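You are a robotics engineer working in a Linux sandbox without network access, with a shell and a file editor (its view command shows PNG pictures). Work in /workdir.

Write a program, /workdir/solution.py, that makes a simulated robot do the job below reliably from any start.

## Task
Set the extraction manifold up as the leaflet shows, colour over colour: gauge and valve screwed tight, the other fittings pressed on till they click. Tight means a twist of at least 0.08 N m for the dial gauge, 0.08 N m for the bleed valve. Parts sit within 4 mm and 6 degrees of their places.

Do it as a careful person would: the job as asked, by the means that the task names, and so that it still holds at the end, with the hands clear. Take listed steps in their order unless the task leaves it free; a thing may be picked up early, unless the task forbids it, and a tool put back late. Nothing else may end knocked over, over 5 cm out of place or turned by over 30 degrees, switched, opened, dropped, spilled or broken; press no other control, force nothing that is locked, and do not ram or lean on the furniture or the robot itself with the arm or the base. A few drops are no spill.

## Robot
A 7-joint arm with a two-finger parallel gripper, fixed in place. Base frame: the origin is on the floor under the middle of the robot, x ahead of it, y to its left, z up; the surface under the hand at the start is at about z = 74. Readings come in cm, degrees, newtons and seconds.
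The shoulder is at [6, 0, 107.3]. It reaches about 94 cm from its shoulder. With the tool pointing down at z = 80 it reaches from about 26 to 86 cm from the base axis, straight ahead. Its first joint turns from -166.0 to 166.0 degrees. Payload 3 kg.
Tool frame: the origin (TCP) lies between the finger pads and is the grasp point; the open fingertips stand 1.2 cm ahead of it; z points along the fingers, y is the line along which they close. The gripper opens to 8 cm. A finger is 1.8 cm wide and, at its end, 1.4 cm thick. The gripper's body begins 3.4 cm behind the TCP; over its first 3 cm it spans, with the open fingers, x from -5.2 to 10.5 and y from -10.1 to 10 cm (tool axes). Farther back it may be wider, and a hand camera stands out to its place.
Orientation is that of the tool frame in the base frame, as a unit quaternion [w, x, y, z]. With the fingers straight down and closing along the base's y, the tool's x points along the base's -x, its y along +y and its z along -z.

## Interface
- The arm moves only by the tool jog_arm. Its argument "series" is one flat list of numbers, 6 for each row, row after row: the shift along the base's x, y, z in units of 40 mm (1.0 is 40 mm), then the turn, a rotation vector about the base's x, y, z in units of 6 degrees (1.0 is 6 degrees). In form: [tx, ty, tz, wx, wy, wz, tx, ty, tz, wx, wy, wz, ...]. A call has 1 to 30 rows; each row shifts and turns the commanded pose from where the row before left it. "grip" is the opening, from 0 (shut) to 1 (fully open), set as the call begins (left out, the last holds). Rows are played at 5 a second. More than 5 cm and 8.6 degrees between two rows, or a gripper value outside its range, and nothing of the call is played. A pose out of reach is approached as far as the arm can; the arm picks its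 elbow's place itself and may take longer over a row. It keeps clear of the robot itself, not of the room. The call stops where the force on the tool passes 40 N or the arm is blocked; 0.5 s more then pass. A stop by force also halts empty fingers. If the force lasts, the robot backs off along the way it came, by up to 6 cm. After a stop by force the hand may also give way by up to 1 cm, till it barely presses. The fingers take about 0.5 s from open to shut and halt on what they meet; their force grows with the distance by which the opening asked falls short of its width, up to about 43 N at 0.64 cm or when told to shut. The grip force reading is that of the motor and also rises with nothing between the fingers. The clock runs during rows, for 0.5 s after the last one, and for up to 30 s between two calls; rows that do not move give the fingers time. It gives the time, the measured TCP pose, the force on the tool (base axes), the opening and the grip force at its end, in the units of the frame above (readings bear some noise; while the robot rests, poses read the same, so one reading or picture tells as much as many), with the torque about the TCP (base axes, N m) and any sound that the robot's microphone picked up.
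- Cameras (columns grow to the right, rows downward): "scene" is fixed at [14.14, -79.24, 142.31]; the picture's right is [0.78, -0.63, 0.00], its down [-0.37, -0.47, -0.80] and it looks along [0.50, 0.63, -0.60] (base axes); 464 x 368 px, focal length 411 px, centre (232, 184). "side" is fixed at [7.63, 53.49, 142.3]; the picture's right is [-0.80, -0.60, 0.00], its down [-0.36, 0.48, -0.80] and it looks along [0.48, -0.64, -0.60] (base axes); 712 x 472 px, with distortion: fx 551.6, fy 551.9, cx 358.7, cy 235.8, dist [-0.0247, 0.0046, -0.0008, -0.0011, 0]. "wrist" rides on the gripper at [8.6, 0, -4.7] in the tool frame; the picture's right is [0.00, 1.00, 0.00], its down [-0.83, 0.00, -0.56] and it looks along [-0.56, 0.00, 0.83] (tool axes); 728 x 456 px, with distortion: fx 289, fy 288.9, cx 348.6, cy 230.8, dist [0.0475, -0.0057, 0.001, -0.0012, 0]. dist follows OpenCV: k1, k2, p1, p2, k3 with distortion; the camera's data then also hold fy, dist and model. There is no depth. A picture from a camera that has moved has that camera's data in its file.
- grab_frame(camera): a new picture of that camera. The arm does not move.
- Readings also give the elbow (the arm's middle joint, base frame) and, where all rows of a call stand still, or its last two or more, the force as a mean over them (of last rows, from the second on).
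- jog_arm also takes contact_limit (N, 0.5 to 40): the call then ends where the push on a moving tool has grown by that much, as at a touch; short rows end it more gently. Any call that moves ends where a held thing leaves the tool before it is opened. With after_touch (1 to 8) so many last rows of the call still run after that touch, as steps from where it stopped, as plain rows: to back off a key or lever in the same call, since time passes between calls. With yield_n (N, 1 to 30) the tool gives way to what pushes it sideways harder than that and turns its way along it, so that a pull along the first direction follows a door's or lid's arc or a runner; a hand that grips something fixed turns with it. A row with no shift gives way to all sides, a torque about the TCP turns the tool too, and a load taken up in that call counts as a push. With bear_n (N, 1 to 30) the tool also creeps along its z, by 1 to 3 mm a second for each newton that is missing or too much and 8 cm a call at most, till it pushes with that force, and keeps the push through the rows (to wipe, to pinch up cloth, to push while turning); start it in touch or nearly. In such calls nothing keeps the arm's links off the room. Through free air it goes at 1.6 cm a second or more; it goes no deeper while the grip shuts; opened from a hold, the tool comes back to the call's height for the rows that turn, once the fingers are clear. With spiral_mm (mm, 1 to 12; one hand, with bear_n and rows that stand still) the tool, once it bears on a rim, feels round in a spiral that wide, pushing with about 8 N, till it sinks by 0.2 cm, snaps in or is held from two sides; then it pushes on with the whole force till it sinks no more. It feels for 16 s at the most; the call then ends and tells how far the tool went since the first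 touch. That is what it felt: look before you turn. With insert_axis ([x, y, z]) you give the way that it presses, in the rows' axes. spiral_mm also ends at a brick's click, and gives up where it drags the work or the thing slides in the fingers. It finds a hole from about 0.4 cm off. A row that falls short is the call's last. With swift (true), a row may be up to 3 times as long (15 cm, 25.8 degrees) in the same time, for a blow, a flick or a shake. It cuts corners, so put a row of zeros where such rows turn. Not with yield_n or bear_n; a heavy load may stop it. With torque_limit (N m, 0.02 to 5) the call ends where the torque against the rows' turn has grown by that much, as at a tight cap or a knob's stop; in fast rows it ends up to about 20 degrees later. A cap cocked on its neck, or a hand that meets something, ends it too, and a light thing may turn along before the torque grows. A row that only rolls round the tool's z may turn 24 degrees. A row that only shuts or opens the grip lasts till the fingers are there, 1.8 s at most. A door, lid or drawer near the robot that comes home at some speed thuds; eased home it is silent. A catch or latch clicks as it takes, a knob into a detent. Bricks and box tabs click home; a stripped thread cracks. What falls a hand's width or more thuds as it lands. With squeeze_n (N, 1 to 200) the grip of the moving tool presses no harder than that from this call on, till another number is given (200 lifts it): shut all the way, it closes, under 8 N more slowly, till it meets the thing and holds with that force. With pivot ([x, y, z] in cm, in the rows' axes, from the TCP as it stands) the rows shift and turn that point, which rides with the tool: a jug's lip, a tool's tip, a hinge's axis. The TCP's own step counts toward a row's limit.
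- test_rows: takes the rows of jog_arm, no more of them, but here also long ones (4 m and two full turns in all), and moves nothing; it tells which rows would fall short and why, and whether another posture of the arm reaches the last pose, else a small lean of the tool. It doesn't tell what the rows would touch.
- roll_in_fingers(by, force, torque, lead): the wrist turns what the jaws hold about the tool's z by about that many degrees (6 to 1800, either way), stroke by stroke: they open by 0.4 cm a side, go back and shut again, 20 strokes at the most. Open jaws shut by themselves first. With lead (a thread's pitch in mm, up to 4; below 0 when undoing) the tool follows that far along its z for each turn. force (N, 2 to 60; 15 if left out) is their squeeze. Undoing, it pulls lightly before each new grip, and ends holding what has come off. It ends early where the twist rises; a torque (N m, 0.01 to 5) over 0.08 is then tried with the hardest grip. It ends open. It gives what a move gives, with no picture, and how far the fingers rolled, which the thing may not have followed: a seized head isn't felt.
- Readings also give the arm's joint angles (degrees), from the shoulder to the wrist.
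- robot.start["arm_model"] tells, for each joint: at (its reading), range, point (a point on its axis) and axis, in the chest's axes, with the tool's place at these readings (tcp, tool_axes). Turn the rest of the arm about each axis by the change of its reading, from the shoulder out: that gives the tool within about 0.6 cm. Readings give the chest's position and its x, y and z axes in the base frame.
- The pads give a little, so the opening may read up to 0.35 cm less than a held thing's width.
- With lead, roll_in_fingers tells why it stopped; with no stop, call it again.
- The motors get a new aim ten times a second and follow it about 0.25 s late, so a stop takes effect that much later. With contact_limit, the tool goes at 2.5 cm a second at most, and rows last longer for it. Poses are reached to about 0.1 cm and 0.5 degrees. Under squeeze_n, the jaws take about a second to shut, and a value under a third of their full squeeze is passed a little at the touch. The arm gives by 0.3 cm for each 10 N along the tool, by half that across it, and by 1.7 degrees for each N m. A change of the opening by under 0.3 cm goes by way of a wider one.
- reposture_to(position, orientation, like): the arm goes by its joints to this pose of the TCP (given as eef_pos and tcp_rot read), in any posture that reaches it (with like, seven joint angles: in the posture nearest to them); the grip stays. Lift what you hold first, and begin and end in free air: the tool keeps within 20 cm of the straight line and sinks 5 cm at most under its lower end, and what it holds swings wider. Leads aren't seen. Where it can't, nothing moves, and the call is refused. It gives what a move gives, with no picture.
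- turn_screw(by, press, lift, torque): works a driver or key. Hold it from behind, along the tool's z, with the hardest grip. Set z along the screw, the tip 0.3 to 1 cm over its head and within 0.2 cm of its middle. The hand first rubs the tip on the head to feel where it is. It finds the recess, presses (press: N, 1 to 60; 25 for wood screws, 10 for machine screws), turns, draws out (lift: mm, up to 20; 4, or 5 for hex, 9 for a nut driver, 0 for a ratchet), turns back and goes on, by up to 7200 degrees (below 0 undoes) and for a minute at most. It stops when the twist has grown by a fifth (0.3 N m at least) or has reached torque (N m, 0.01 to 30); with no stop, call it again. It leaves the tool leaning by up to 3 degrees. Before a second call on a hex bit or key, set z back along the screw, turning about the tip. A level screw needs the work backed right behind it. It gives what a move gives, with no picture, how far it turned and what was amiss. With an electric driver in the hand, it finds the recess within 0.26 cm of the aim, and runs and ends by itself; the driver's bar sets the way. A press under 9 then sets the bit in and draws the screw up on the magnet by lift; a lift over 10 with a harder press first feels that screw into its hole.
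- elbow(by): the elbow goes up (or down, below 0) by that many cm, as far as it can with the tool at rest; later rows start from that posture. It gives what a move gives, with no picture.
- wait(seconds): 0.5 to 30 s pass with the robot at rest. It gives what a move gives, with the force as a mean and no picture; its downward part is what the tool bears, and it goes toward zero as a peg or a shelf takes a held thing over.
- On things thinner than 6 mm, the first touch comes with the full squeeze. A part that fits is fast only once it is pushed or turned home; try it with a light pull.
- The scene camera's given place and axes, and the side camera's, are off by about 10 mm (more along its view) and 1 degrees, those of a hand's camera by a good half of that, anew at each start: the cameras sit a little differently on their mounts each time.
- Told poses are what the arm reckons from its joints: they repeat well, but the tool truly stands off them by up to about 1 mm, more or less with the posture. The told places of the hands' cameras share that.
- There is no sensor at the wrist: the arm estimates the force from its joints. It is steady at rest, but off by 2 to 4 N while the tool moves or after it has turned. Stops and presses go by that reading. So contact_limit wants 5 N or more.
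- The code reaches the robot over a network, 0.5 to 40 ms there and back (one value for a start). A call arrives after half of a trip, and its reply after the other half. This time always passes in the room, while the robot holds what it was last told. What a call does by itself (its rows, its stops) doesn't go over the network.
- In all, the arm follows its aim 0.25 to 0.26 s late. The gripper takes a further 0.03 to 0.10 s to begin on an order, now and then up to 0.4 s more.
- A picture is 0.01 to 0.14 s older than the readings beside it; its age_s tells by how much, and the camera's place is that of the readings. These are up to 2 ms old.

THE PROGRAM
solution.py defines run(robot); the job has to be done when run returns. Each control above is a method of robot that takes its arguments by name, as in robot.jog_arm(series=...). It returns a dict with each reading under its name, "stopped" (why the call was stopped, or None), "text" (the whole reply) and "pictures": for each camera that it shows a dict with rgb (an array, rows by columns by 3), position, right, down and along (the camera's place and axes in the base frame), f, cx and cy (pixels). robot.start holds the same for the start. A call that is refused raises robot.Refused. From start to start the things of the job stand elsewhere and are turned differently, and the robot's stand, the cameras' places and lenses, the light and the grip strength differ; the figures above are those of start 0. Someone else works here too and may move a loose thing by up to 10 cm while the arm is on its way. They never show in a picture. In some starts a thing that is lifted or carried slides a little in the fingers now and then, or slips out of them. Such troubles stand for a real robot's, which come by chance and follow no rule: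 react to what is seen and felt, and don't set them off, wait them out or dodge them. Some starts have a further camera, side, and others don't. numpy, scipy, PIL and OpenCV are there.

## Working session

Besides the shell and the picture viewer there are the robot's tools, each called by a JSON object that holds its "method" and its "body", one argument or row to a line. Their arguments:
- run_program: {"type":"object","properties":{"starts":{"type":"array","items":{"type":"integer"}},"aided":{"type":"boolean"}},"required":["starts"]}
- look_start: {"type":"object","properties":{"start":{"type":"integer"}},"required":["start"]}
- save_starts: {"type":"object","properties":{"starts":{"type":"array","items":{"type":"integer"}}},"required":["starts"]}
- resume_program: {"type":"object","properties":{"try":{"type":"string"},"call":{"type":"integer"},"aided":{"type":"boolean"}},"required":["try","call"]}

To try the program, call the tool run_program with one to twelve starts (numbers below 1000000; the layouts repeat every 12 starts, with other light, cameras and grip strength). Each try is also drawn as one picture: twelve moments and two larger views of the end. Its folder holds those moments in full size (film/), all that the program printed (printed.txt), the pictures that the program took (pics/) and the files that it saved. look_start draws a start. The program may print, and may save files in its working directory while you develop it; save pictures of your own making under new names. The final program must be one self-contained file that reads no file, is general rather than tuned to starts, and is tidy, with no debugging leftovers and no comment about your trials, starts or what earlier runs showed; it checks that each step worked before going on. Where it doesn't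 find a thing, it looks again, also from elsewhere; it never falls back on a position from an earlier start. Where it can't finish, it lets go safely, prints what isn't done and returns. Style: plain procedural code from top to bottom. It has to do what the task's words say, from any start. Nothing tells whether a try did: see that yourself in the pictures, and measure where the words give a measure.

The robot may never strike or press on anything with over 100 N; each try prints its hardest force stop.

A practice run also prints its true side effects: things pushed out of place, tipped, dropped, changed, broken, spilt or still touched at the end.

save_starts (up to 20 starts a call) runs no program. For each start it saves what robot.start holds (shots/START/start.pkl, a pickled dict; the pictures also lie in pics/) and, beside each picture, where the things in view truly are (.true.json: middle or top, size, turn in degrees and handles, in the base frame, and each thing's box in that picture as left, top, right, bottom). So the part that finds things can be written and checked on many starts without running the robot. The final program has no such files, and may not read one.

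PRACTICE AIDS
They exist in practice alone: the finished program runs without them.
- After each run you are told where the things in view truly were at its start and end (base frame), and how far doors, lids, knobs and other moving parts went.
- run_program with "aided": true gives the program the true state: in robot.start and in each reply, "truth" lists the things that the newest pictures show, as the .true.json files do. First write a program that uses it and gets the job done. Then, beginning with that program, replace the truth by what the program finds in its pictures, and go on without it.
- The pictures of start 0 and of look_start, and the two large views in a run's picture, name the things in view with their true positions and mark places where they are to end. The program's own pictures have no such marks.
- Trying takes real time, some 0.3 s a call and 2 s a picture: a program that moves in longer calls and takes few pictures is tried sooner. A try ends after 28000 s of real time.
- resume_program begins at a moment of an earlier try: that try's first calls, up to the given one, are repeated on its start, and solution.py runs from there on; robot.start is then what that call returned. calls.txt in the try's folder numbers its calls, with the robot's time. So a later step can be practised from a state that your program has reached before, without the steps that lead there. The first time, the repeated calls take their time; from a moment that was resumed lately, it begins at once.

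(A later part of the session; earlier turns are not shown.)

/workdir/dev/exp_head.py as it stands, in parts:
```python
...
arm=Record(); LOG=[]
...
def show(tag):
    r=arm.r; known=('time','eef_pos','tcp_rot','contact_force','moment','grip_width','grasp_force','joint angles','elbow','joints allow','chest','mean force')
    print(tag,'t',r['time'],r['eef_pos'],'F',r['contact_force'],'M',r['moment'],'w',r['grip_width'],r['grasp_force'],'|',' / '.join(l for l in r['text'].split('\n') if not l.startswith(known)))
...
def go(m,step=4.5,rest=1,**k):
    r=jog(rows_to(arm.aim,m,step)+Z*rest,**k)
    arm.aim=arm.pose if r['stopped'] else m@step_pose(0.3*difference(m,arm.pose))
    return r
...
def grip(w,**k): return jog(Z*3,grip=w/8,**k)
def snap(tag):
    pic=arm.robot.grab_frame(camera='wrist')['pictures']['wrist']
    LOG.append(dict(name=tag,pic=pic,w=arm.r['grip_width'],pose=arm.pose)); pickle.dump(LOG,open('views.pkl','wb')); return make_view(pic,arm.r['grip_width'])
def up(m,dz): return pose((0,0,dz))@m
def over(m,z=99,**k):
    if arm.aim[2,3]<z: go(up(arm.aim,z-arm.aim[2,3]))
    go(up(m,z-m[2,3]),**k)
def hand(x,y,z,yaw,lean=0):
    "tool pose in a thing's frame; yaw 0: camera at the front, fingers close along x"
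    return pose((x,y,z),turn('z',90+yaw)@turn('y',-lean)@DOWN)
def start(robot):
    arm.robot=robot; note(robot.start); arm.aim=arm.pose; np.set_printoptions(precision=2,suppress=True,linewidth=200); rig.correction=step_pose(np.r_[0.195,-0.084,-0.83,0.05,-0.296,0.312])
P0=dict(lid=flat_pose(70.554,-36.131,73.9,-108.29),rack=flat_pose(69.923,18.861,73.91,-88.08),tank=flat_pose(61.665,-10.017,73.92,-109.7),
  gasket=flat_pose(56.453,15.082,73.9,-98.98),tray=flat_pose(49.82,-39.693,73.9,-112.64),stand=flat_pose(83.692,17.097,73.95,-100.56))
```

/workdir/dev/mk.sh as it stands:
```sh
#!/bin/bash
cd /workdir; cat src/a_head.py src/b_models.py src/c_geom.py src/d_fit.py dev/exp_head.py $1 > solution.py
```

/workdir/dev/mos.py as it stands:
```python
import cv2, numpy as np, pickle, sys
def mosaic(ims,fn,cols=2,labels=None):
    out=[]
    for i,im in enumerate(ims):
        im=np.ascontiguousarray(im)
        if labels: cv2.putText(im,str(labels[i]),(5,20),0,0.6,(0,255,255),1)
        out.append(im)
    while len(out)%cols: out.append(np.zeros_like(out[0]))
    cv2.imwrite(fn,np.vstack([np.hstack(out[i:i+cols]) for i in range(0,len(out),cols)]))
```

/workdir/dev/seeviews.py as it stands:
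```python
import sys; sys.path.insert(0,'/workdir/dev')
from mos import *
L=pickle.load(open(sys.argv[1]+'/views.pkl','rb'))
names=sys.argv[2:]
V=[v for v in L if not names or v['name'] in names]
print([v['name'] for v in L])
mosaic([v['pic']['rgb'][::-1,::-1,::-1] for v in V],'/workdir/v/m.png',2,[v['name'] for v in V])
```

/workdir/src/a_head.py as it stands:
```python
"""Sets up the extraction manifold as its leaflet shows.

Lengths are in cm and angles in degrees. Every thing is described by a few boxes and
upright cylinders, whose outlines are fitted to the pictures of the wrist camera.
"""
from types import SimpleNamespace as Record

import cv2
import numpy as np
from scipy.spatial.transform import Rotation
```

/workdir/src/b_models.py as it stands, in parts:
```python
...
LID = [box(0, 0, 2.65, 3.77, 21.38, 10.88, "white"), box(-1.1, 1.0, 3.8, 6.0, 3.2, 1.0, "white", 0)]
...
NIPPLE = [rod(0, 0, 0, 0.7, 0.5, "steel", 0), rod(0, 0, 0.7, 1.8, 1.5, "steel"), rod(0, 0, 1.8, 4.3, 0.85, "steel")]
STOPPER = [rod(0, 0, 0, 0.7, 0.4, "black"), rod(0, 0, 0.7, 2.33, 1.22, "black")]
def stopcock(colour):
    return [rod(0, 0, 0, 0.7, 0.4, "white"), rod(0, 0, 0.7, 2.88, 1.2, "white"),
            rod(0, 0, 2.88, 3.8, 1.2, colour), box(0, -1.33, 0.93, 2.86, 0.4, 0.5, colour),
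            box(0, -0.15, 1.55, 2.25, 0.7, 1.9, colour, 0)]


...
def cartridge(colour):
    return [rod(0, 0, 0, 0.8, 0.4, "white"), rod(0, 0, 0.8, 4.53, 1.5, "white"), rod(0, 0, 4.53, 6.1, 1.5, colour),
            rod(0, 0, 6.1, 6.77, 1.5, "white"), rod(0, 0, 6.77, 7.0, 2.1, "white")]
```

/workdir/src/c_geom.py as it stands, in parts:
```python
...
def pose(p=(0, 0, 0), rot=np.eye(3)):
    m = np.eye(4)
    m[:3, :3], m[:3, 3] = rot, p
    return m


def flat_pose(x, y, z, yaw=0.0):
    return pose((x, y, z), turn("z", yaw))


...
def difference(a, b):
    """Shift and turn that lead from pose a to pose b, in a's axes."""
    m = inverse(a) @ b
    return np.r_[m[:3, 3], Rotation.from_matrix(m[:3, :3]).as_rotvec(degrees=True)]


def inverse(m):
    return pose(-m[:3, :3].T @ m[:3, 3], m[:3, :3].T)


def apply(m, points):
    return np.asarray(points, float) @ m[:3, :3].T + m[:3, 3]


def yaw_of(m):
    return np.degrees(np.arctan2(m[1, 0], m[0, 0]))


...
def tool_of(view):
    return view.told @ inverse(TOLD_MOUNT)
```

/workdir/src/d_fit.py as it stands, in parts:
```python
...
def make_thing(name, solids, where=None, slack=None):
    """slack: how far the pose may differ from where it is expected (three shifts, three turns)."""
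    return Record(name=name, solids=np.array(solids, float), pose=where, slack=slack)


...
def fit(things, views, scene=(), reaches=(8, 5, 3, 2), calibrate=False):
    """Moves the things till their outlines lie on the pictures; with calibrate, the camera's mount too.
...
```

View /workdir/v/z.png

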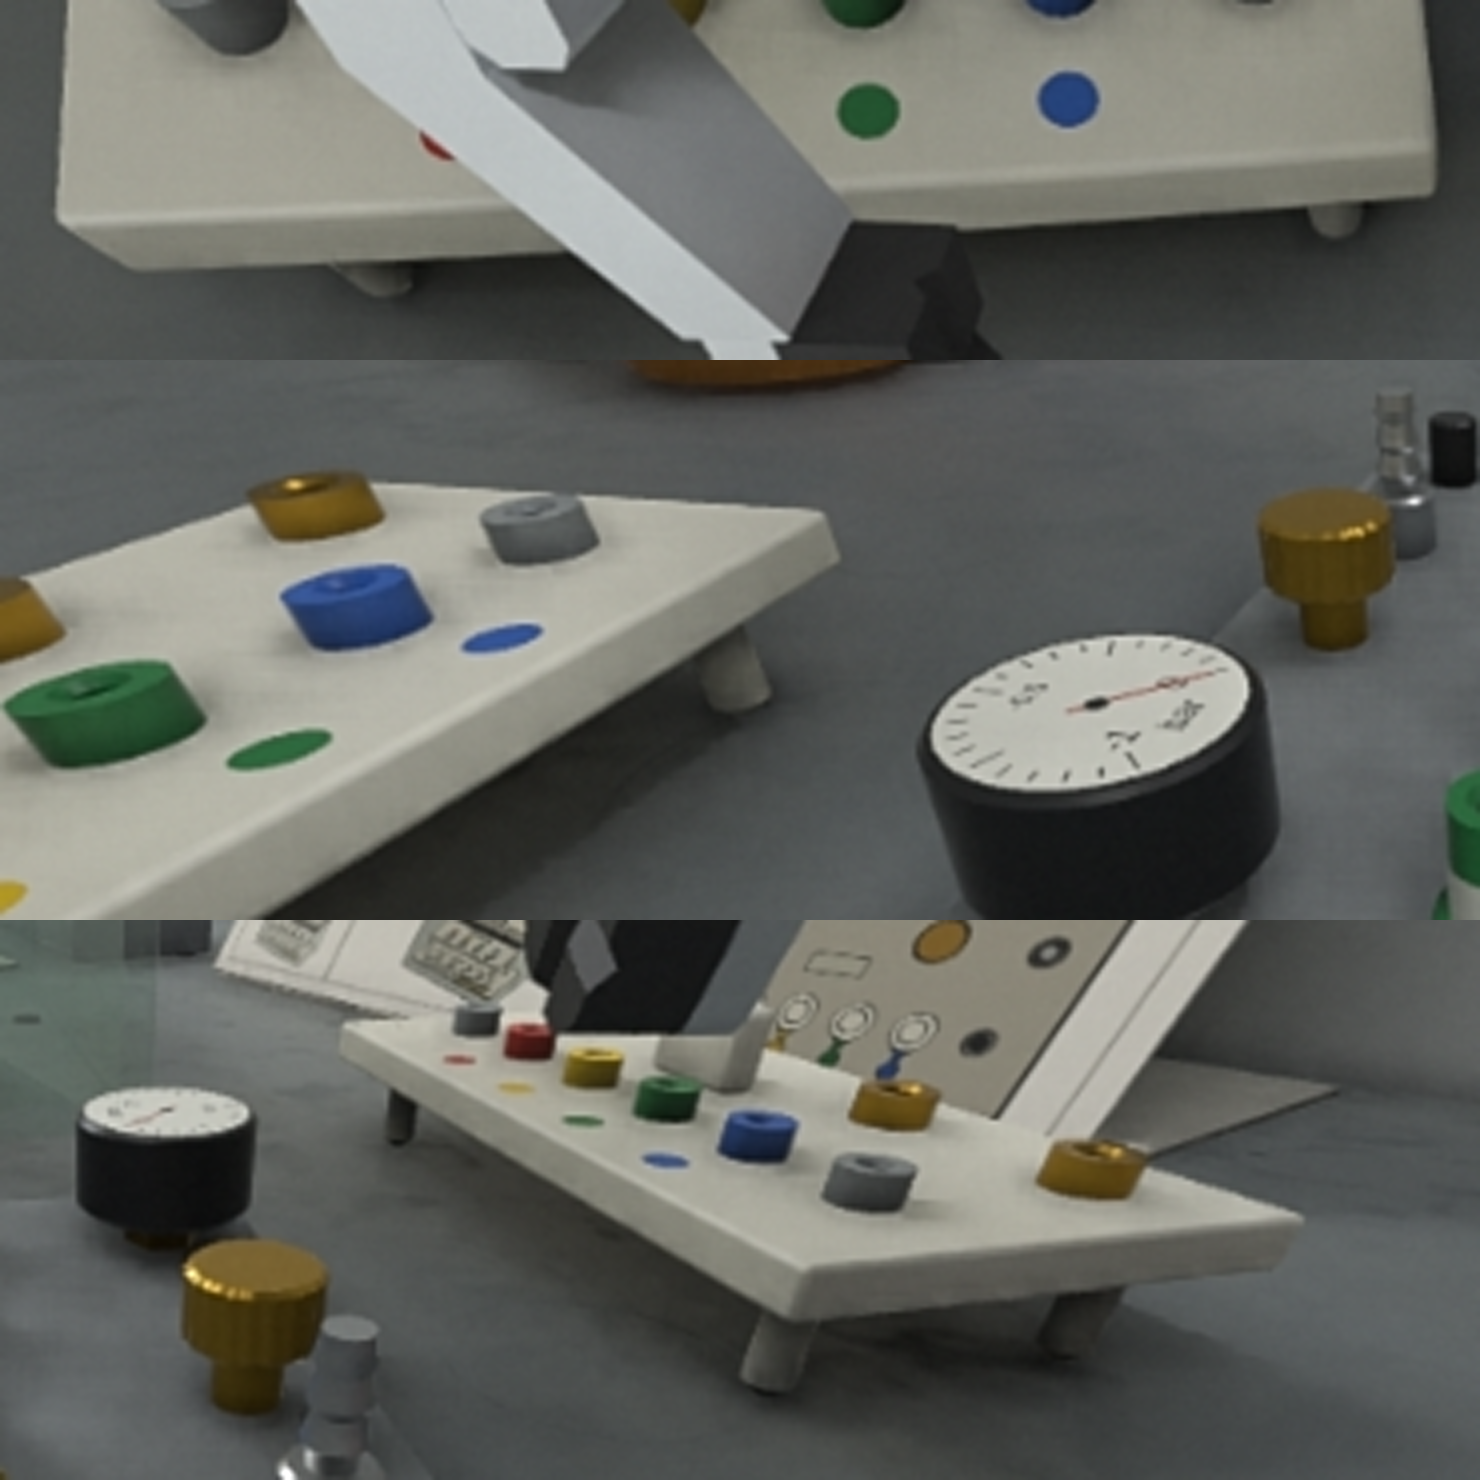

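```bash
cd /workdir; tail -1 runs/009_start0/calls.txt; cat > dev/e6.py <<'E'
def run(robot):
    start(robot); FL=(1,1,0.3,0.5,0.5,3)
    seat=P0['tank']@flat_pose(0,0,8.85); lid=make_thing('lid',LID,seat,FL)
    jobs=[('nipple',NIPPLE,'tray',(4.4,2.7,1.2),(8.4,2.8,4.6),3.1,0,0,0),('stopper',STOPPER,'tray',(8.8,2.7,1.3),(-8,-2,4.6),2.1,0,0,0),
      ('red',stopcock('red'),'tray',(-4.4,-2.7,1.3),(-4.8,-2,4.6),3.0,0,0,0),('yellow',stopcock('yellow'),'tray',(4.4,-2.7,1.3),(-1.6,-2,4.6),3.0,0,0,0),
      ('cred',cartridge('red'),'stand',(6.6,-2.4,0.6),(-4.8,-2,7.7),5.6,0,90,0),('cyel',cartridge('yellow'),'stand',(-2.2,-2.4,0.6),(-1.6,-2,7.7),5.6,0,90,8)]
    for name,model,home,at,to,gz,y0,y1,lean in jobs:
        t=make_thing(name,model,P0[home]@flat_pose(*at),(0.3,0.3,0.1,3,3,3) if home=='stand' else (0.3,0.3,0.1,0.3,0.3,3)); g=hand(0,0,gz,0,lean)
        over(t.pose@g,102,grip=2.8/8); go(up(t.pose@g,4)); v=snap(name+'_pre'); fit([t],[v]); print(name,difference(P0[home],t.pose),t.support)
        p=apply(t.pose,(0,0,gz)); m=flat_pose(p[0],p[1],p[2]-gz,yaw_of(t.pose))@g
        go(m,1,contact_limit=8); show('at'); grip(0,squeeze_n=200); show('grip'); snap(name+'_grip'); go(up(m,3),1); show('lift')
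        port=lid.pose@flat_pose(*to,y1); d=port@g
        over(d,102); go(up(d,1.5)); v=snap(name+'_over'); t.pose=tool_of(v)@inverse(g); t.slack=(0.1,0.1,0.1,1,1,3); fit([t,lid],[v])
        print('hand',difference(tool_of(v)@inverse(g),t.pose),t.support,'lid',difference(seat,lid.pose),lid.support)
        port=lid.pose@flat_pose(*to,y1); d=port@g
        go(up(d,0.3))
        for z in np.arange(-0.1,-1.5,-0.15):
            r=go(up(d,z),0.15,rest=2); show('  z %.2f -> %s'%(z,difference(port,arm.pose@inverse(g))[:3]))
            if r['stopped'] or r['contact_force'][2]>28: break
        snap(name+'_down'); go(up(arm.pose,0.05)); show('relax'); go(up(arm.aim,0.15)); show('pull'); go(up(arm.aim,-0.15)); grip(r['grip_width']+0.6); go(up(arm.aim,4),1); v=snap(name+'_after')
        t.pose=port@flat_pose(0,0,-0.7); t.slack=(0.2,0.2,0.3,3,3,3); fit([t,lid],[v]); print('after',difference(lid.pose,t.pose),t.support)
E
bash dev/mk.sh dev/e6.py
```

```text
160 386.6 s grab_frame
```

{"method": "resume_program", "body": {
  "try": "009_start0",
  "call": 160
}}

```text
start 0: the program ran to its end; ended at 610 s after 180 calls; force stops 0; side effects: none; picture: runs/010_start0/film.png
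truly, at the start (base frame, cm): manifold tank middle [61.6, -10.0, 79.7], turned -110.0 degrees; collection rack middle [69.9, 18.8, 78.9], turned -88.0 degrees; tank gasket middle [56.4, 15.0, 74.5], turned -99.0 degrees; manifold lid middle [70.5, -36.2, 77.0], turned -108.0 degrees; red banded tube middle [85.6, 14.4, 78.9], turned -101.0 degrees; yellow banded tube middle [87.2, 23.1, 78.9], turned -101.0 degrees; green banded tube middle [84.8, 10.1, 78.9], turned -101.0 degrees; blue banded tube middle [86.4, 18.8, 78.9], turned -101.0 degrees; dial gauge middle [55.3, -33.6, 77.1], turned -113.0 degrees; bleed valve middle [52.3, -40.8, 76.9], turned -113.0 degrees; hose nipple middle [50.6, -44.8, 77.4], turned -113.0 degrees; port stopper middle [43.9, -46.8, 76.5], turned -113.0 degrees; port stopper middle [48.9, -48.9, 76.5], turned -113.0 degrees; red stopcock middle [48.6, -34.5, 77.2], turned -113.0 degrees; yellow stopcock middle [45.2, -42.6, 77.2], turned -113.0 degrees; green stopcock middle [50.3, -30.4, 77.2], turned -113.0 degrees
truly, at the end (base frame, cm): manifold tank middle [61.6, -10.0, 79.7], turned -110.0 degrees; collection rack middle [61.7, -9.9, 79.9], turned -110.0 degrees; tank gasket middle [56.4, 15.0, 74.5], turned -99.0 degrees; manifold lid middle [60.2, -7.5, 86.9], turned -93.0 degrees; red banded tube middle [61.4, -4.7, 79.7], turned -111.0 degrees; yellow banded tube middle [87.2, 23.1, 78.9], turned -100.0 degrees; green banded tube middle [59.2, -10.7, 79.7], turned -110.0 degrees; blue banded tube middle [58.1, -13.6, 79.7], turned -111.0 degrees; dial gauge middle [63.8, -0.4, 89.1], turned -86.0 degrees; bleed valve middle [63.2, -11.0, 88.9], turned -92.0 degrees; hose nipple middle [63.1, -16.0, 89.4], turned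 -93.0 degrees; port stopper middle [43.9, -46.8, 76.5], turned -113.0 degrees; port stopper middle [59.0, 0.6, 89.4], turned -93.0 degrees; red stopcock middle [58.6, -2.6, 90.1], turned -93.0 degrees; yellow stopcock middle [58.4, -5.8, 90.1], turned -93.0 degrees; green stopcock middle [50.3, -30.4, 77.2], turned -113.0 degrees
, 95.34] F [-7.3, 2.0, 23.4] M [-0.14, -0.21, -0.01] w 1.45 43.5 | 
  z -1.45 -> [ 0.09  0.04 -0.68] t 567.8 [61.47, -4.61, 95.33] F [-7.5, 1.1, 29.1] M [-0.16, -0.23, -0.03] w 1.45 42.8 | 
relax t 568.8 [61.46, -4.59, 95.34] F [-5.2, 1.1, 18.6] M [-0.1, -0.49, -0.02] w 1.45 42.7 | 
pull t 569.7 [61.48, -4.6, 95.34] F [-5.5, 1.2, 16.3] M [0.02, -0.43, 0.02] w 1.45 42.9 | 
after [-4.71 -1.96  7.03 -0.26  0.85 89.37] 0.015384615384615385
cyel [-2.16 -2.44  0.65 -2.72  2.51 -0.02] 0.8099173553719008
at t 581.9 [81.94, 19.48, 81.05] F [0.3, -1.4, -0.6] M [0.34, 0.15, 0.03] w 2.84 0.0 | stopped in row 5: the force on the tool changed by as much as was asked; the commanded pose now lies on the row's line, as far along as the tool got
grip t 583.2 [81.95, 19.48, 81.1] F [0.4, -1.3, 0.2] M [0.31, 0.11, -0.02] w 1.99 43.3 | 
lift t 584.7 [81.92, 19.41, 83.24] F [-0.3, 0.8, 0.4] M [0.02, 0.13, 0.02] w 1.99 42.6 | 
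hand [-0.06 -0.04 -0.07  0.45  0.12  0.02] 0.33766233766233766 lid [-0.22 -0.04 -0.11 -0.06 -0.13 -1.16] 0.020491803278688523
  z -0.10 -> [ 0.01 -0.02 -0.07] t 593.1 [60.41, -7.59, 95.88] F [-2.2, -1.9, 3.0] M [-0.04, -0.19, -0.06] w 1.99 43.1 | 
  z -0.25 -> [ 0.04 -0.03 -0.23] t 594.5 [60.44, -7.61, 95.72] F [-0.9, -0.6, 2.5] M [-0.16, -0.07, 0.03] w 1.99 42.3 | 
  z -0.40 -> [ 0.04 -0.04 -0.35] t 595.8 [60.44, -7.62, 95.6] F [-0.8, -0.5, 1.5] M [-0.1, -0.02, 0.1] w 1.99 43.2 | 
  z -0.55 -> [ 0.   -0.05 -0.54] t 597.1 [60.41, -7.62, 95.41] F [-2.0, -0.9, 3.5] M [-0.08, -0.12, 0.18] w 1.99 42.9 | 
  z -0.70 -> [-0.01 -0.03 -0.56] t 598.5 [60.43, -7.59, 95.39] F [-3.6, -0.5, 7.2] M [-0.26, -0.16, 0.16] w 1.99 42.6 | 
  z -0.85 -> [-0.02  0.01 -0.6 ] t 599.8 [60.43, -7.55, 95.35] F [-4.2, -0.4, 10.0] M [-0.26, -0.17, 0.2] w 1.99 43.5 | 
  z -1.00 -> [-0.07 -0.01 -0.67] t 601.1 [60.38, -7.55, 95.28] F [-5.0, 0.3, 12.6] M [-0.23, -0.03, 0.24] w 1.99 43.0 | 
  z -1.15 -> [-0.03  0.04 -1.38] t 602.4 [60.43, -7.52, 94.57] F [-2.3, 0.3, 2.5] M [-0.43, -0.16, 0.15] w 1.99 42.9 | 
  z -1.30 -> [-0.04  0.06 -1.46] t 603.6 [60.41, -7.53, 94.49] F [-2.2, -0.7, 2.7] M [-0.35, -0.09, 0.1] w 1.99 42.8 | 
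  z -1.45 -> [ 0.03  0.03 -1.56] t 604.7 [60.45, -7.58, 94.39] F [-1.0, -1.3, 3.0] M [-0.24, -0.04, 0.15] w 1.99 42.7 | 
relax t 605.8 [60.46, -7.57, 94.39] F [-1.0, -1.7, 3.2] M [-0.23, -0.04, 0.14] w 1.99 42.8 | 
pull t 606.7 [60.45, -7.57, 94.49] F [-0.7, -0.5, 2.5] M [-0.3, -0.09, 0.06] w 1.99 43.0 | 
after [-1.8  -1.95  6.93 -0.46  0.09 90.15] 0.05952380952380952
```

```bash
cd /workdir; cat runs/010_start0/printed.txt
```

```text
nipple [ 4.35  2.74  1.2   0.   -0.   -0.  ] 0.6111111111111112
at t 394.4 [50.67, -44.74, 78.19] F [0.7, 1.1, 0.8] M [-0.11, -0.05, -0.09] w 2.77 0.0 | 
grip t 395.8 [50.67, -44.73, 78.2] F [0.1, 0.8, 1.0] M [-0.05, -0.1, -0.1] w 1.34 42.9 | 
lift t 397.4 [50.69, -44.77, 81.23] F [0.1, 0.5, 0.8] M [-0.14, -0.12, -0.15] w 1.34 43.3 | 
hand [-0.05  0.04  0.09 -0.24 -0.31  0.01] 0.5714285714285714 lid [-0.01  0.01  0.02 -0.18  0.1  -0.56] 0.7763578274760383
  z -0.10 -> [-0.04 -0.02 -0.14] t 405.2 [61.41, -18.84, 90.33] F [0.1, -0.1, 0.3] M [-0.13, -0.21, -0.13] w 1.34 43.2 | 
  z -0.25 -> [-0.04 -0.03 -0.25] t 406.4 [61.4, -18.83, 90.22] F [0.4, 0.5, -0.4] M [-0.17, -0.15, -0.17] w 1.34 43.0 | 
  z -0.40 -> [-0.01  0.04 -0.39] t 407.7 [61.45, -18.88, 90.08] F [0.3, -0.1, -0.6] M [-0.08, -0.11, -0.13] w 1.34 42.8 | 
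  z -0.55 -> [ 0.    0.05 -0.53] t 409.0 [61.46, -18.9, 89.94] F [1.5, 0.7, -0.5] M [-0.15, 0.05, -0.15] w 1.34 42.7 | 
  z -0.70 -> [ 0.03  0.03 -0.66] t 410.4 [61.42, -18.92, 89.81] F [1.1, 1.4, 2.0] M [-0.01, -0.09, -0.21] w 1.34 43.2 | 
  z -0.85 -> [ 0.03  0.01 -0.77] t 411.7 [61.41, -18.92, 89.7] F [-0.5, 1.0, 3.5] M [0.03, -0.1, -0.27] w 1.29 43.1 | heard: snap
  z -1.00 -> [ 0.04  0.02 -0.77] t 413.0 [61.41, -18.92, 89.7] F [-1.6, 0.8, 7.0] M [0.02, -0.07, -0.26] w 1.29 43.2 | 
  z -1.15 -> [ 0.03  0.02 -0.77] t 414.3 [61.41, -18.91, 89.7] F [-1.7, -1.6, 10.3] M [-0.03, -0.05, -0.28] w 1.29 42.8 | 
  z -1.30 -> [ 0.08  0.01 -0.78] t 415.7 [61.41, -18.95, 89.69] F [-5.4, -0.4, 16.9] M [-0.04, -0.09, -0.24] w 1.29 43.2 | 
  z -1.45 -> [ 0.1   0.04 -0.86] t 417.2 [61.4, -18.97, 89.61] F [-5.0, 0.7, 20.5] M [0.06, -0.07, -0.29] w 1.29 43.5 | 
relax t 418.2 [61.4, -18.98, 89.59] F [-1.0, 0.1, 10.0] M [-0.02, -0.1, -0.32] w 1.29 43.1 | 
pull t 419.2 [61.4, -18.98, 89.59] F [-1.8, -1.3, 8.3] M [-0.01, -0.09, -0.3] w 1.29 43.1 | 
after [ 8.41  2.86  3.9   1.19  0.39 -0.09] 0.5185185185185185
stopper [ 8.78  2.77  1.27  0.01 -0.01 -0.  ] 0.8717948717948718
at t 431.8 [49.0, -48.88, 77.25] F [-0.9, 0.5, 2.6] M [0.08, -0.09, -0.14] w 2.81 0.0 | 
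grip t 433.5 [49.04, -48.91, 77.3] F [0.9, 1.2, 3.5] M [0.06, 0.0, -0.11] w 1.12 43.0 | 
lift t 435.2 [48.99, -48.86, 80.12] F [-0.7, 1.2, -0.5] M [-0.03, -0.12, -0.04] w 1.12 42.8 | 
hand [-0.04  0.02  0.01  0.23 -0.02  0.  ] 0.6842105263157895 lid [ 0.06  0.05  0.03 -0.06 -0.1  -0.62] 0.90234375
  z -0.10 -> [ 0.01  0.02 -0.16] t 443.9 [62.61, -1.9, 89.33] F [-1.2, 1.3, 1.0] M [0.02, 0.03, -0.14] w 1.12 43.1 | 
  z -0.25 -> [ 0.    0.01 -0.24] t 445.1 [62.61, -1.89, 89.25] F [-1.0, 1.1, 0.2] M [0.05, -0.01, -0.1] w 1.12 42.9 | 
  z -0.40 -> [ 0.01 -0.01 -0.47] t 446.4 [62.59, -1.9, 89.02] F [-0.5, 0.7, -0.1] M [-0.01, -0.05, 0.03] w 1.12 43.0 | 
  z -0.55 -> [-0.01 -0.03 -0.57] t 447.5 [62.58, -1.87, 88.92] F [-0.9, 0.4, 0.3] M [-0.03, -0.06, 0.02] w 1.12 42.4 | 
  z -0.70 -> [-0.02 -0.02 -0.6 ] t 448.7 [62.59, -1.87, 88.89] F [-0.4, 0.9, 1.6] M [-0.05, -0.01, 0.0] w 1.12 43.0 | 
  z -0.85 -> [ 0.02 -0.02 -0.67] t 450.0 [62.58, -1.91, 88.82] F [-0.3, 1.3, 4.9] M [-0.06, 0.14, 0.01] w 1.12 43.2 | heard: snap
  z -1.00 -> [ 0.02 -0.02 -0.67] t 451.3 [62.58, -1.91, 88.82] F [-2.1, 0.7, 9.1] M [-0.06, 0.22, 0.02] w 1.12 42.6 | 
  z -1.15 -> [ 0.02 -0.01 -0.67] t 452.6 [62.59, -1.91, 88.82] F [-4.0, 2.1, 13.3] M [-0.11, 0.21, 0.02] w 1.12 43.2 | 
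  z -1.30 -> [ 0.02 -0.01 -0.67] t 454.0 [62.59, -1.91, 88.82] F [-6.8, 1.6, 19.6] M [-0.05, 0.23, -0.01] w 1.12 43.1 | 
  z -1.45 -> [ 0.01  0.05 -0.73] t 455.5 [62.64, -1.92, 88.76] F [-9.2, 0.3, 26.3] M [0.07, 0.25, 0.0] w 1.12 42.2 | 
relax t 456.6 [62.64, -1.92, 88.75] F [-5.1, 0.4, 15.7] M [0.1, 0.22, -0.01] w 1.12 43.1 | 
pull t 457.5 [62.64, -1.92, 88.75] F [-3.7, 0.5, 11.4] M [0.08, 0.17, -0.03] w 1.12 43.2 | 
after [-8.02 -1.95  3.88  0.73  0.12 -0.1 ] 0.9375
red [-4.45 -2.58  1.33 -0.02  0.03  0.04] 0.8591549295774648
at t 470.0 [49.18, -34.57, 78.09] F [0.2, 0.1, -1.1] M [-0.02, -0.09, -0.08] w 2.82 0.0 | 
grip t 471.4 [49.17, -34.58, 78.1] F [0.0, -0.7, 0.0] M [0.02, -0.07, -0.06] w 1.14 42.9 | 
lift t 473.0 [49.12, -34.54, 81.14] F [-1.6, 0.1, -0.9] M [-0.06, -0.18, -0.14] w 1.14 43.0 | 
hand [-0.03  0.06  0.1  -0.4  -0.1  -0.43] 0.5135135135135135 lid [ 0.04  0.02  0.03 -0.09 -0.12 -0.51] 0.8542857142857143
  z -0.10 -> [-0.01  0.01 -0.13] t 481.2 [61.49, -4.85, 90.26] F [-1.5, -0.2, -0.9] M [0.17, -0.13, -0.11] w 1.14 42.8 | 
  z -0.25 -> [-0.02  0.06 -0.25] t 482.3 [61.54, -4.86, 90.14] F [-1.1, 0.0, -0.4] M [0.16, -0.09, -0.09] w 1.14 43.1 | 
  z -0.40 -> [-0.    0.05 -0.36] t 483.7 [61.52, -4.87, 90.03] F [0.7, -0.2, -0.1] M [0.06, 0.03, -0.1] w 1.14 43.3 | 
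  z -0.55 -> [-0.01 -0.01 -0.61] t 485.0 [61.47, -4.84, 89.78] F [-0.8, -0.3, 0.8] M [0.13, 0.03, -0.17] w 1.14 43.2 | 
  z -0.70 -> [-0.    0.01 -0.68] t 486.1 [61.49, -4.86, 89.71] F [-0.8, 0.1, 0.9] M [0.07, 0.04, -0.22] w 1.14 43.1 | 
  z -0.85 -> [ 0.01  0.02 -0.77] t 487.5 [61.47, -4.87, 89.62] F [-2.2, 0.6, 3.1] M [0.12, -0.04, -0.12] w 1.14 43.4 | heard: snap
  z -1.00 -> [ 0.01  0.02 -0.77] t 488.8 [61.47, -4.87, 89.62] F [-3.0, 0.3, 4.7] M [0.14, -0.05, -0.13] w 1.14 42.8 | 
  z -1.15 -> [ 0.01  0.02 -0.77] t 490.1 [61.47, -4.87, 89.62] F [-4.9, 0.6, 11.3] M [0.1, 0.07, -0.13] w 1.14 43.0 | 
  z -1.30 -> [ 0.01  0.03 -0.77] t 491.4 [61.48, -4.88, 89.62] F [-6.6, 0.5, 15.4] M [0.11, 0.1, -0.14] w 1.14 43.0 | 
  z -1.45 -> [ 0.01  0.05 -0.77] t 493.0 [61.49, -4.88, 89.62] F [-8.4, 1.1, 20.7] M [0.06, 0.25, -0.18] w 1.14 42.5 | 
relax t 494.0 [61.49, -4.88, 89.62] F [-4.9, 0.5, 10.9] M [0.06, 0.15, -0.12] w 1.14 43.5 | 
pull t 495.0 [61.49, -4.88, 89.62] F [-3.7, 0.4, 8.8] M [0.08, 0.14, -0.12] w 1.14 43.4 | 
after [-4.78 -1.79  3.7  -2.3  -0.52 -0.36] 0.9285714285714286
yellow [ 4.38 -2.59  1.34 -0.02 -0.   -0.02] 0.8450704225352113
at t 507.8 [45.7, -42.77, 78.13] F [-2.0, 0.0, -0.5] M [-0.12, -0.09, 0.02] w 2.84 0.0 | 
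grip t 509.1 [45.7, -42.78, 78.14] F [-0.8, 0.0, -0.8] M [-0.08, 0.01, -0.01] w 1.14 42.9 | 
lift t 510.8 [45.72, -42.78, 81.14] F [0.6, 0.2, -0.8] M [-0.17, 0.21, 0.03] w 1.14 42.4 | 
hand [-0.02  0.07  0.12 -0.53 -0.17 -0.05] 0.375 lid [-0.07  0.03 -0.    0.04  0.1  -0.17] 0.7075
  z -0.10 -> [ 0.02  0.05 -0.06] t 519.0 [60.42, -7.82, 90.31] F [-0.8, -1.4, 1.0] M [0.03, -0.02, 0.02] w 1.14 43.0 | 
  z -0.25 -> [-0.02 -0.03 -0.21] t 520.3 [60.36, -7.75, 90.16] F [-1.3, 0.1, -0.9] M [-0.17, -0.07, -0.05] w 1.14 42.8 | 
  z -0.40 -> [-0.02 -0.03 -0.42] t 521.6 [60.36, -7.75, 89.95] F [-0.6, 0.7, 0.6] M [-0.22, -0.01, -0.12] w 1.14 42.7 | 
  z -0.55 -> [-0.02 -0.02 -0.57] t 522.8 [60.37, -7.75, 89.8] F [-1.0, -0.6, 0.5] M [-0.12, -0.03, -0.06] w 1.14 42.8 | 
  z -0.70 -> [-0.01 -0.01 -0.64] t 523.9 [60.37, -7.77, 89.73] F [-1.7, -0.3, 1.4] M [-0.17, -0.11, -0.09] w 1.14 43.0 | 
  z -0.85 -> [ 0.   -0.04 -0.75] t 525.2 [60.34, -7.77, 89.62] F [-1.4, -0.8, 3.6] M [-0.09, 0.06, -0.06] w 1.14 43.1 | heard: snap
  z -1.00 -> [-0.   -0.04 -0.75] t 526.6 [60.35, -7.77, 89.62] F [-2.5, -0.6, 7.8] M [-0.07, 0.1, -0.03] w 1.14 42.7 | 
  z -1.15 -> [-0.01 -0.02 -0.75] t 527.9 [60.35, -7.77, 89.62] F [-5.2, -0.1, 11.3] M [-0.09, 0.03, 0.0] w 1.14 43.2 | 
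  z -1.30 -> [-0.01 -0.   -0.75] t 529.2 [60.36, -7.77, 89.62] F [-7.4, 0.5, 18.0] M [-0.08, 0.06, -0.01] w 1.14 42.8 | 
  z -1.45 -> [-0.02  0.01 -0.75] t 530.8 [60.37, -7.77, 89.62] F [-9.4, 0.9, 23.6] M [-0.11, 0.1, -0.01] w 1.14 43.3 | 
relax t 531.8 [60.37, -7.77, 89.62] F [-6.2, 0.6, 13.5] M [-0.19, -0.06, 0.0] w 1.14 43.3 | 
pull t 532.8 [60.38, -7.77, 89.62] F [-4.4, 0.2, 9.2] M [-0.18, -0.07, 0.0] w 1.14 43.0 | 
after [-1.64 -1.75  3.64 -3.03  0.05  0.36] 0.8108108108108109
cred [ 6.62 -2.41  0.62 -0.92  2.53 -0.02] 0.8411214953271028
at t 544.4 [80.13, 10.79, 80.06] F [0.0, -0.4, -1.6] M [0.12, 0.01, -0.08] w 2.84 0.0 | 
grip t 545.7 [80.13, 10.82, 80.07] F [0.1, 1.0, -1.1] M [0.19, 0.01, -0.13] w 1.45 43.3 | 
lift t 547.3 [80.12, 10.75, 83.15] F [0.3, 0.4, -1.7] M [0.03, 0.09, 0.09] w 1.45 43.2 | 
hand [-0.07 -0.1   0.13 -1.58  0.32  0.01] 1.0 lid [-0.14 -0.12 -0.05 -0.03 -0.1  -0.61] 0.6804979253112033
  z -0.10 -> [-0.01  0.05 -0.01] t 555.6 [61.42, -4.58, 96.0] F [-0.6, -0.1, 1.7] M [-0.24, -0.25, -0.07] w 1.43 42.9 | 
  z -0.25 -> [ 0.    0.05 -0.08] t 556.9 [61.43, -4.58, 95.93] F [-2.6, -0.4, 4.0] M [-0.23, -0.39, -0.02] w 1.43 43.1 | 
  z -0.40 -> [ 0.01  0.02 -0.21] t 558.2 [61.41, -4.61, 95.8] F [-1.7, 1.0, 5.9] M [-0.18, -0.34, 0.01] w 1.43 43.4 | 
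  z -0.55 -> [-0.    0.03 -0.3 ] t 559.6 [61.4, -4.6, 95.71] F [-2.0, 1.3, 7.4] M [-0.24, -0.35, 0.0] w 1.43 43.1 | 
  z -0.70 -> [ 0.03  0.03 -0.61] t 560.9 [61.43, -4.61, 95.4] F [-1.4, 1.8, 7.1] M [-0.21, -0.32, 0.0] w 1.43 42.9 | heard: snap
  z -0.85 -> [ 0.04  0.03 -0.65] t 562.2 [61.45, -4.6, 95.36] F [-3.8, 0.3, 8.8] M [-0.19, -0.33, 0.01] w 1.43 43.4 | 
  z -1.00 -> [ 0.03  0.02 -0.65] t 563.6 [61.43, -4.62, 95.36] F [-3.5, 1.3, 12.5] M [-0.08, -0.32, 0.03] w 1.43 42.7 | 
  z -1.15 -> [ 0.05  0.04 -0.66] t 564.9 [61.45, -4.61, 95.35] F [-5.7, 1.2, 18.0] M [-0.08, -0.27, 0.01] w 1.43 42.9 | 
  z -1.30 -> [ 0.08  0.04 -0.67] t 566.2 [61.47, -4.62, 95.34] F [-7.3, 2.0, 23.4] M [-0.14, -0.21, -0.01] w 1.45 43.5 | 
  z -1.45 -> [ 0.09  0.04 -0.68] t 567.8 [61.47, -4.61, 95.33] F [-7.5, 1.1, 29.1] M [-0.16, -0.23, -0.03] w 1.45 42.8 | 
relax t 568.8 [61.46, -4.59, 95.34] F [-5.2, 1.1, 18.6] M [-0.1, -0.49, -0.02] w 1.45 42.7 | 
pull t 569.7 [61.48, -4.6, 95.34] F [-5.5, 1.2, 16.3] M [0.02, -0.43, 0.02] w 1.45 42.9 | 
after [-4.71 -1.96  7.03 -0.26  0.85 89.37] 0.015384615384615385
cyel [-2.16 -2.44  0.65 -2.72  2.51 -0.02] 0.8099173553719008
at t 581.9 [81.94, 19.48, 81.05] F [0.3, -1.4, -0.6] M [0.34, 0.15, 0.03] w 2.84 0.0 | stopped in row 5: the force on the tool changed by as much as was asked; the commanded pose now lies on the row's line, as far along as the tool got
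grip t 583.2 [81.95, 19.48, 81.1] F [0.4, -1.3, 0.2] M [0.31, 0.11, -0.02] w 1.99 43.3 | 
lift t 584.7 [81.92, 19.41, 83.24] F [-0.3, 0.8, 0.4] M [0.02, 0.13, 0.02] w 1.99 42.6 | 
hand [-0.06 -0.04 -0.07  0.45  0.12  0.02] 0.33766233766233766 lid [-0.22 -0.04 -0.11 -0.06 -0.13 -1.16] 0.020491803278688523
  z -0.10 -> [ 0.01 -0.02 -0.07] t 593.1 [60.41, -7.59, 95.88] F [-2.2, -1.9, 3.0] M [-0.04, -0.19, -0.06] w 1.99 43.1 | 
  z -0.25 -> [ 0.04 -0.03 -0.23] t 594.5 [60.44, -7.61, 95.72] F [-0.9, -0.6, 2.5] M [-0.16, -0.07, 0.03] w 1.99 42.3 | 
  z -0.40 -> [ 0.04 -0.04 -0.35] t 595.8 [60.44, -7.62, 95.6] F [-0.8, -0.5, 1.5] M [-0.1, -0.02, 0.1] w 1.99 43.2 | 
  z -0.55 -> [ 0.   -0.05 -0.54] t 597.1 [60.41, -7.62, 95.41] F [-2.0, -0.9, 3.5] M [-0.08, -0.12, 0.18] w 1.99 42.9 | 
  z -0.70 -> [-0.01 -0.03 -0.56] t 598.5 [60.43, -7.59, 95.39] F [-3.6, -0.5, 7.2] M [-0.26, -0.16, 0.16] w 1.99 42.6 | 
  z -0.85 -> [-0.02  0.01 -0.6 ] t 599.8 [60.43, -7.55, 95.35] F [-4.2, -0.4, 10.0] M [-0.26, -0.17, 0.2] w 1.99 43.5 | 
  z -1.00 -> [-0.07 -0.01 -0.67] t 601.1 [60.38, -7.55, 95.28] F [-5.0, 0.3, 12.6] M [-0.23, -0.03, 0.24] w 1.99 43.0 | 
  z -1.15 -> [-0.03  0.04 -1.38] t 602.4 [60.43, -7.52, 94.57] F [-2.3, 0.3, 2.5] M [-0.43, -0.16, 0.15] w 1.99 42.9 | 
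  z -1.30 -> [-0.04  0.06 -1.46] t 603.6 [60.41, -7.53, 94.49] F [-2.2, -0.7, 2.7] M [-0.35, -0.09, 0.1] w 1.99 42.8 | 
  z -1.45 -> [ 0.03  0.03 -1.56] t 604.7 [60.45, -7.58, 94.39] F [-1.0, -1.3, 3.0] M [-0.24, -0.04, 0.15] w 1.99 42.7 | 
relax t 605.8 [60.46, -7.57, 94.39] F [-1.0, -1.7, 3.2] M [-0.23, -0.04, 0.14] w 1.99 42.8 | 
pull t 606.7 [60.45, -7.57, 94.49] F [-0.7, -0.5, 2.5] M [-0.3, -0.09, 0.06] w 1.99 43.0 | 
after [-1.8  -1.95  6.93 -0.46  0.09 90.15] 0.05952380952380952
```

```bash
cd /workdir; python3 dev/seeviews.py runs/010_start0 nipple_over red_over cred_pre cred_over cred_down cred_after >/dev/null
```

```text
(no output)
```

View /workdir/v/m.png

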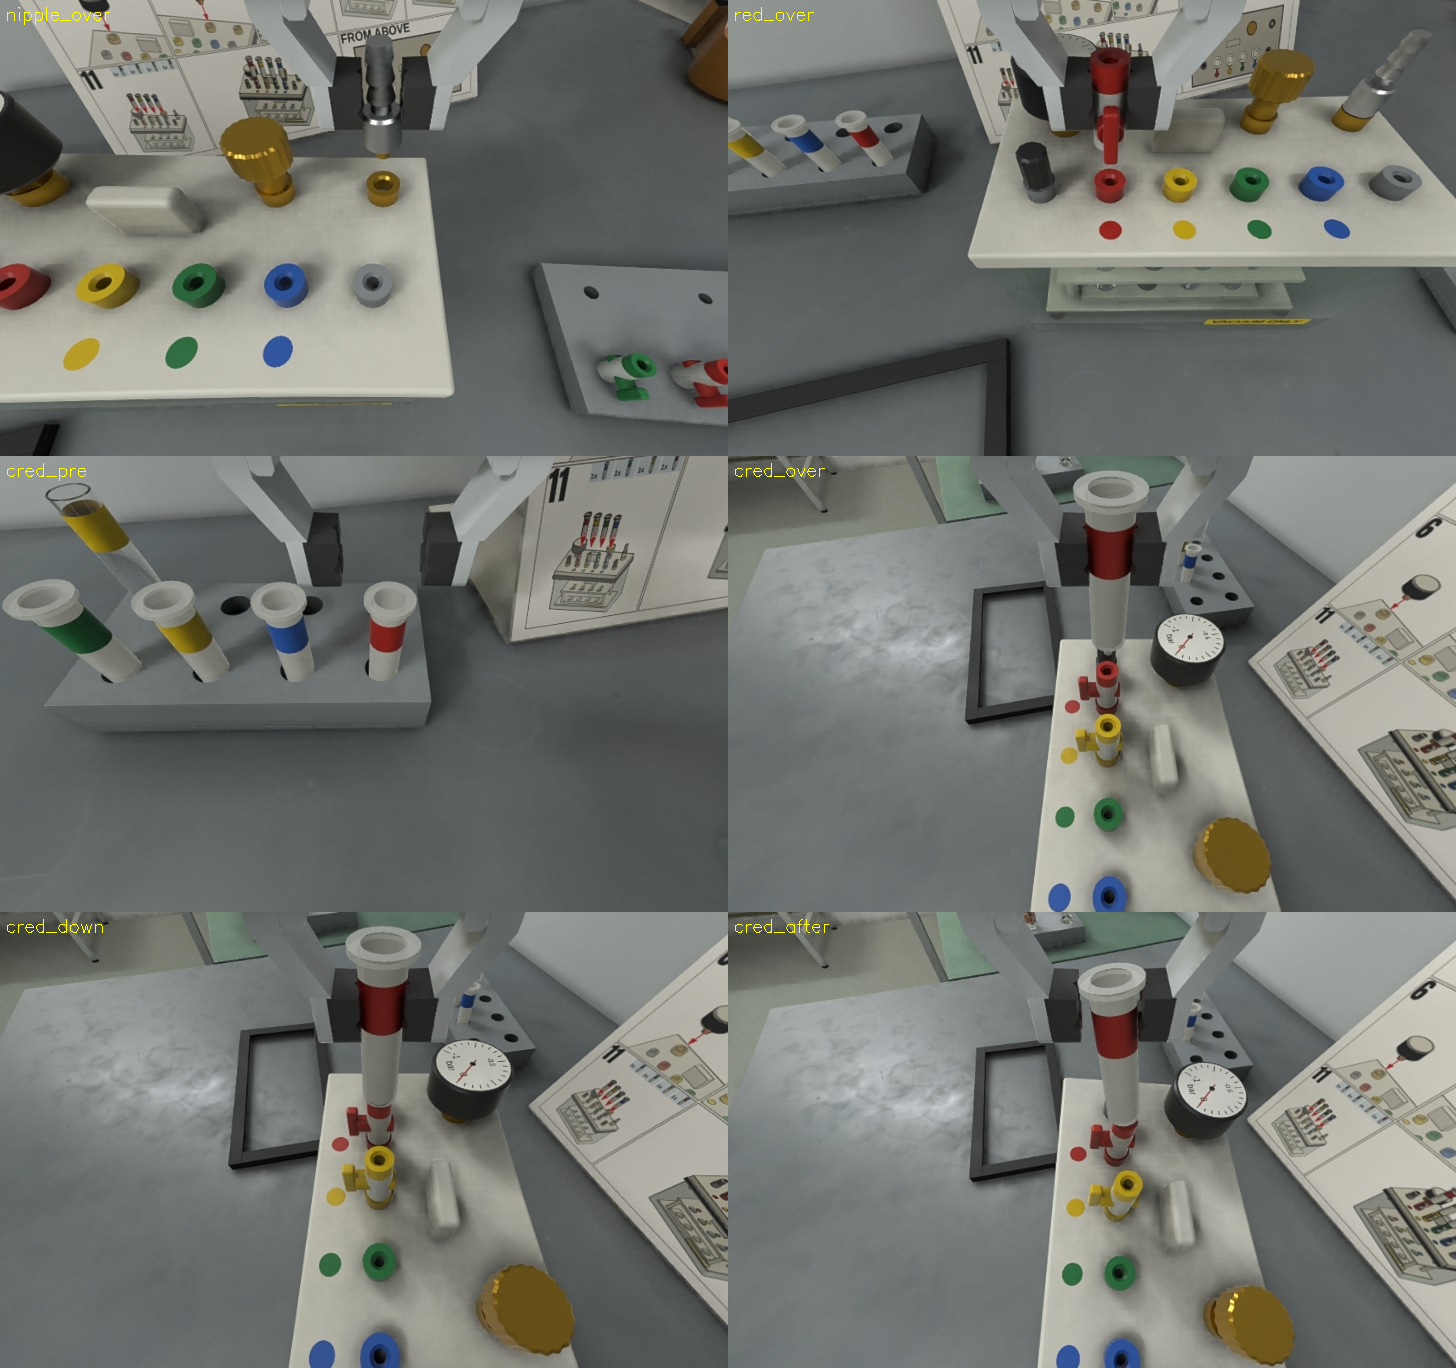

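{"method": "save_starts", "body": {
  "starts": [12,13,14,15,16,17,18,19,20,21,22,23,24,25,26,27,28,29,30,31]
}}

```text
shots/12: start.pkl, pics/000_scene.true.json, pics/000_wrist.true.json, pics/000_side.true.json
shots/13: start.pkl, pics/000_scene.true.json, pics/000_wrist.true.json, pics/000_side.true.json
shots/14: start.pkl, pics/000_scene.true.json, pics/000_wrist.true.json, pics/000_side.true.json
shots/15: start.pkl, pics/000_scene.true.json, pics/000_wrist.true.json, pics/000_side.true.json
shots/16: start.pkl, pics/000_scene.true.json, pics/000_wrist.true.json, pics/000_side.true.json
shots/17: start.pkl, pics/000_scene.true.json, pics/000_wrist.true.json, pics/000_side.true.json
shots/18: start.pkl, pics/000_scene.true.json, pics/000_wrist.true.json, pics/000_side.true.json
shots/19: start.pkl, pics/000_scene.true.json, pics/000_wrist.true.json, pics/000_side.true.json
shots/20: start.pkl, pics/000_scene.true.json, pics/000_wrist.true.json, pics/000_side.true.json
shots/21: start.pkl, pics/000_scene.true.json, pics/000_wrist.true.json, pics/000_side.true.json
shots/22: start.pkl, pics/000_scene.true.json, pics/000_wrist.true.json, pics/000_side.true.json
shots/23: start.pkl, pics/000_scene.true.json, pics/000_wrist.true.json, pics/000_side.true.json
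shots/24: start.pkl, pics/000_scene.true.json, pics/000_wrist.true.json, pics/000_side.true.json
shots/25: start.pkl, pics/000_scene.true.json, pics/000_wrist.true.json, pics/000_side.true.json
shots/26: start.pkl, pics/000_scene.true.json, pics/000_wrist.true.json, pics/000_side.true.json
shots/27: start.pkl, pics/000_scene.true.json, pics/000_wrist.true.json, pics/000_side.true.json
shots/28: start.pkl, pics/000_scene.true.json, pics/000_wrist.true.json, pics/000_side.true.json
shots/29: start.pkl, pics/000_scene.true.json, pics/000_wrist.true.json, pics/000_side.true.json
shots/30: start.pkl, pics/000_scene.true.json, pics/000_wrist.true.json, pics/000_side.true.json
shots/31: start.pkl, pics/000_scene.true.json, pics/000_wrist.true.json, pics/000_side.true.json
```

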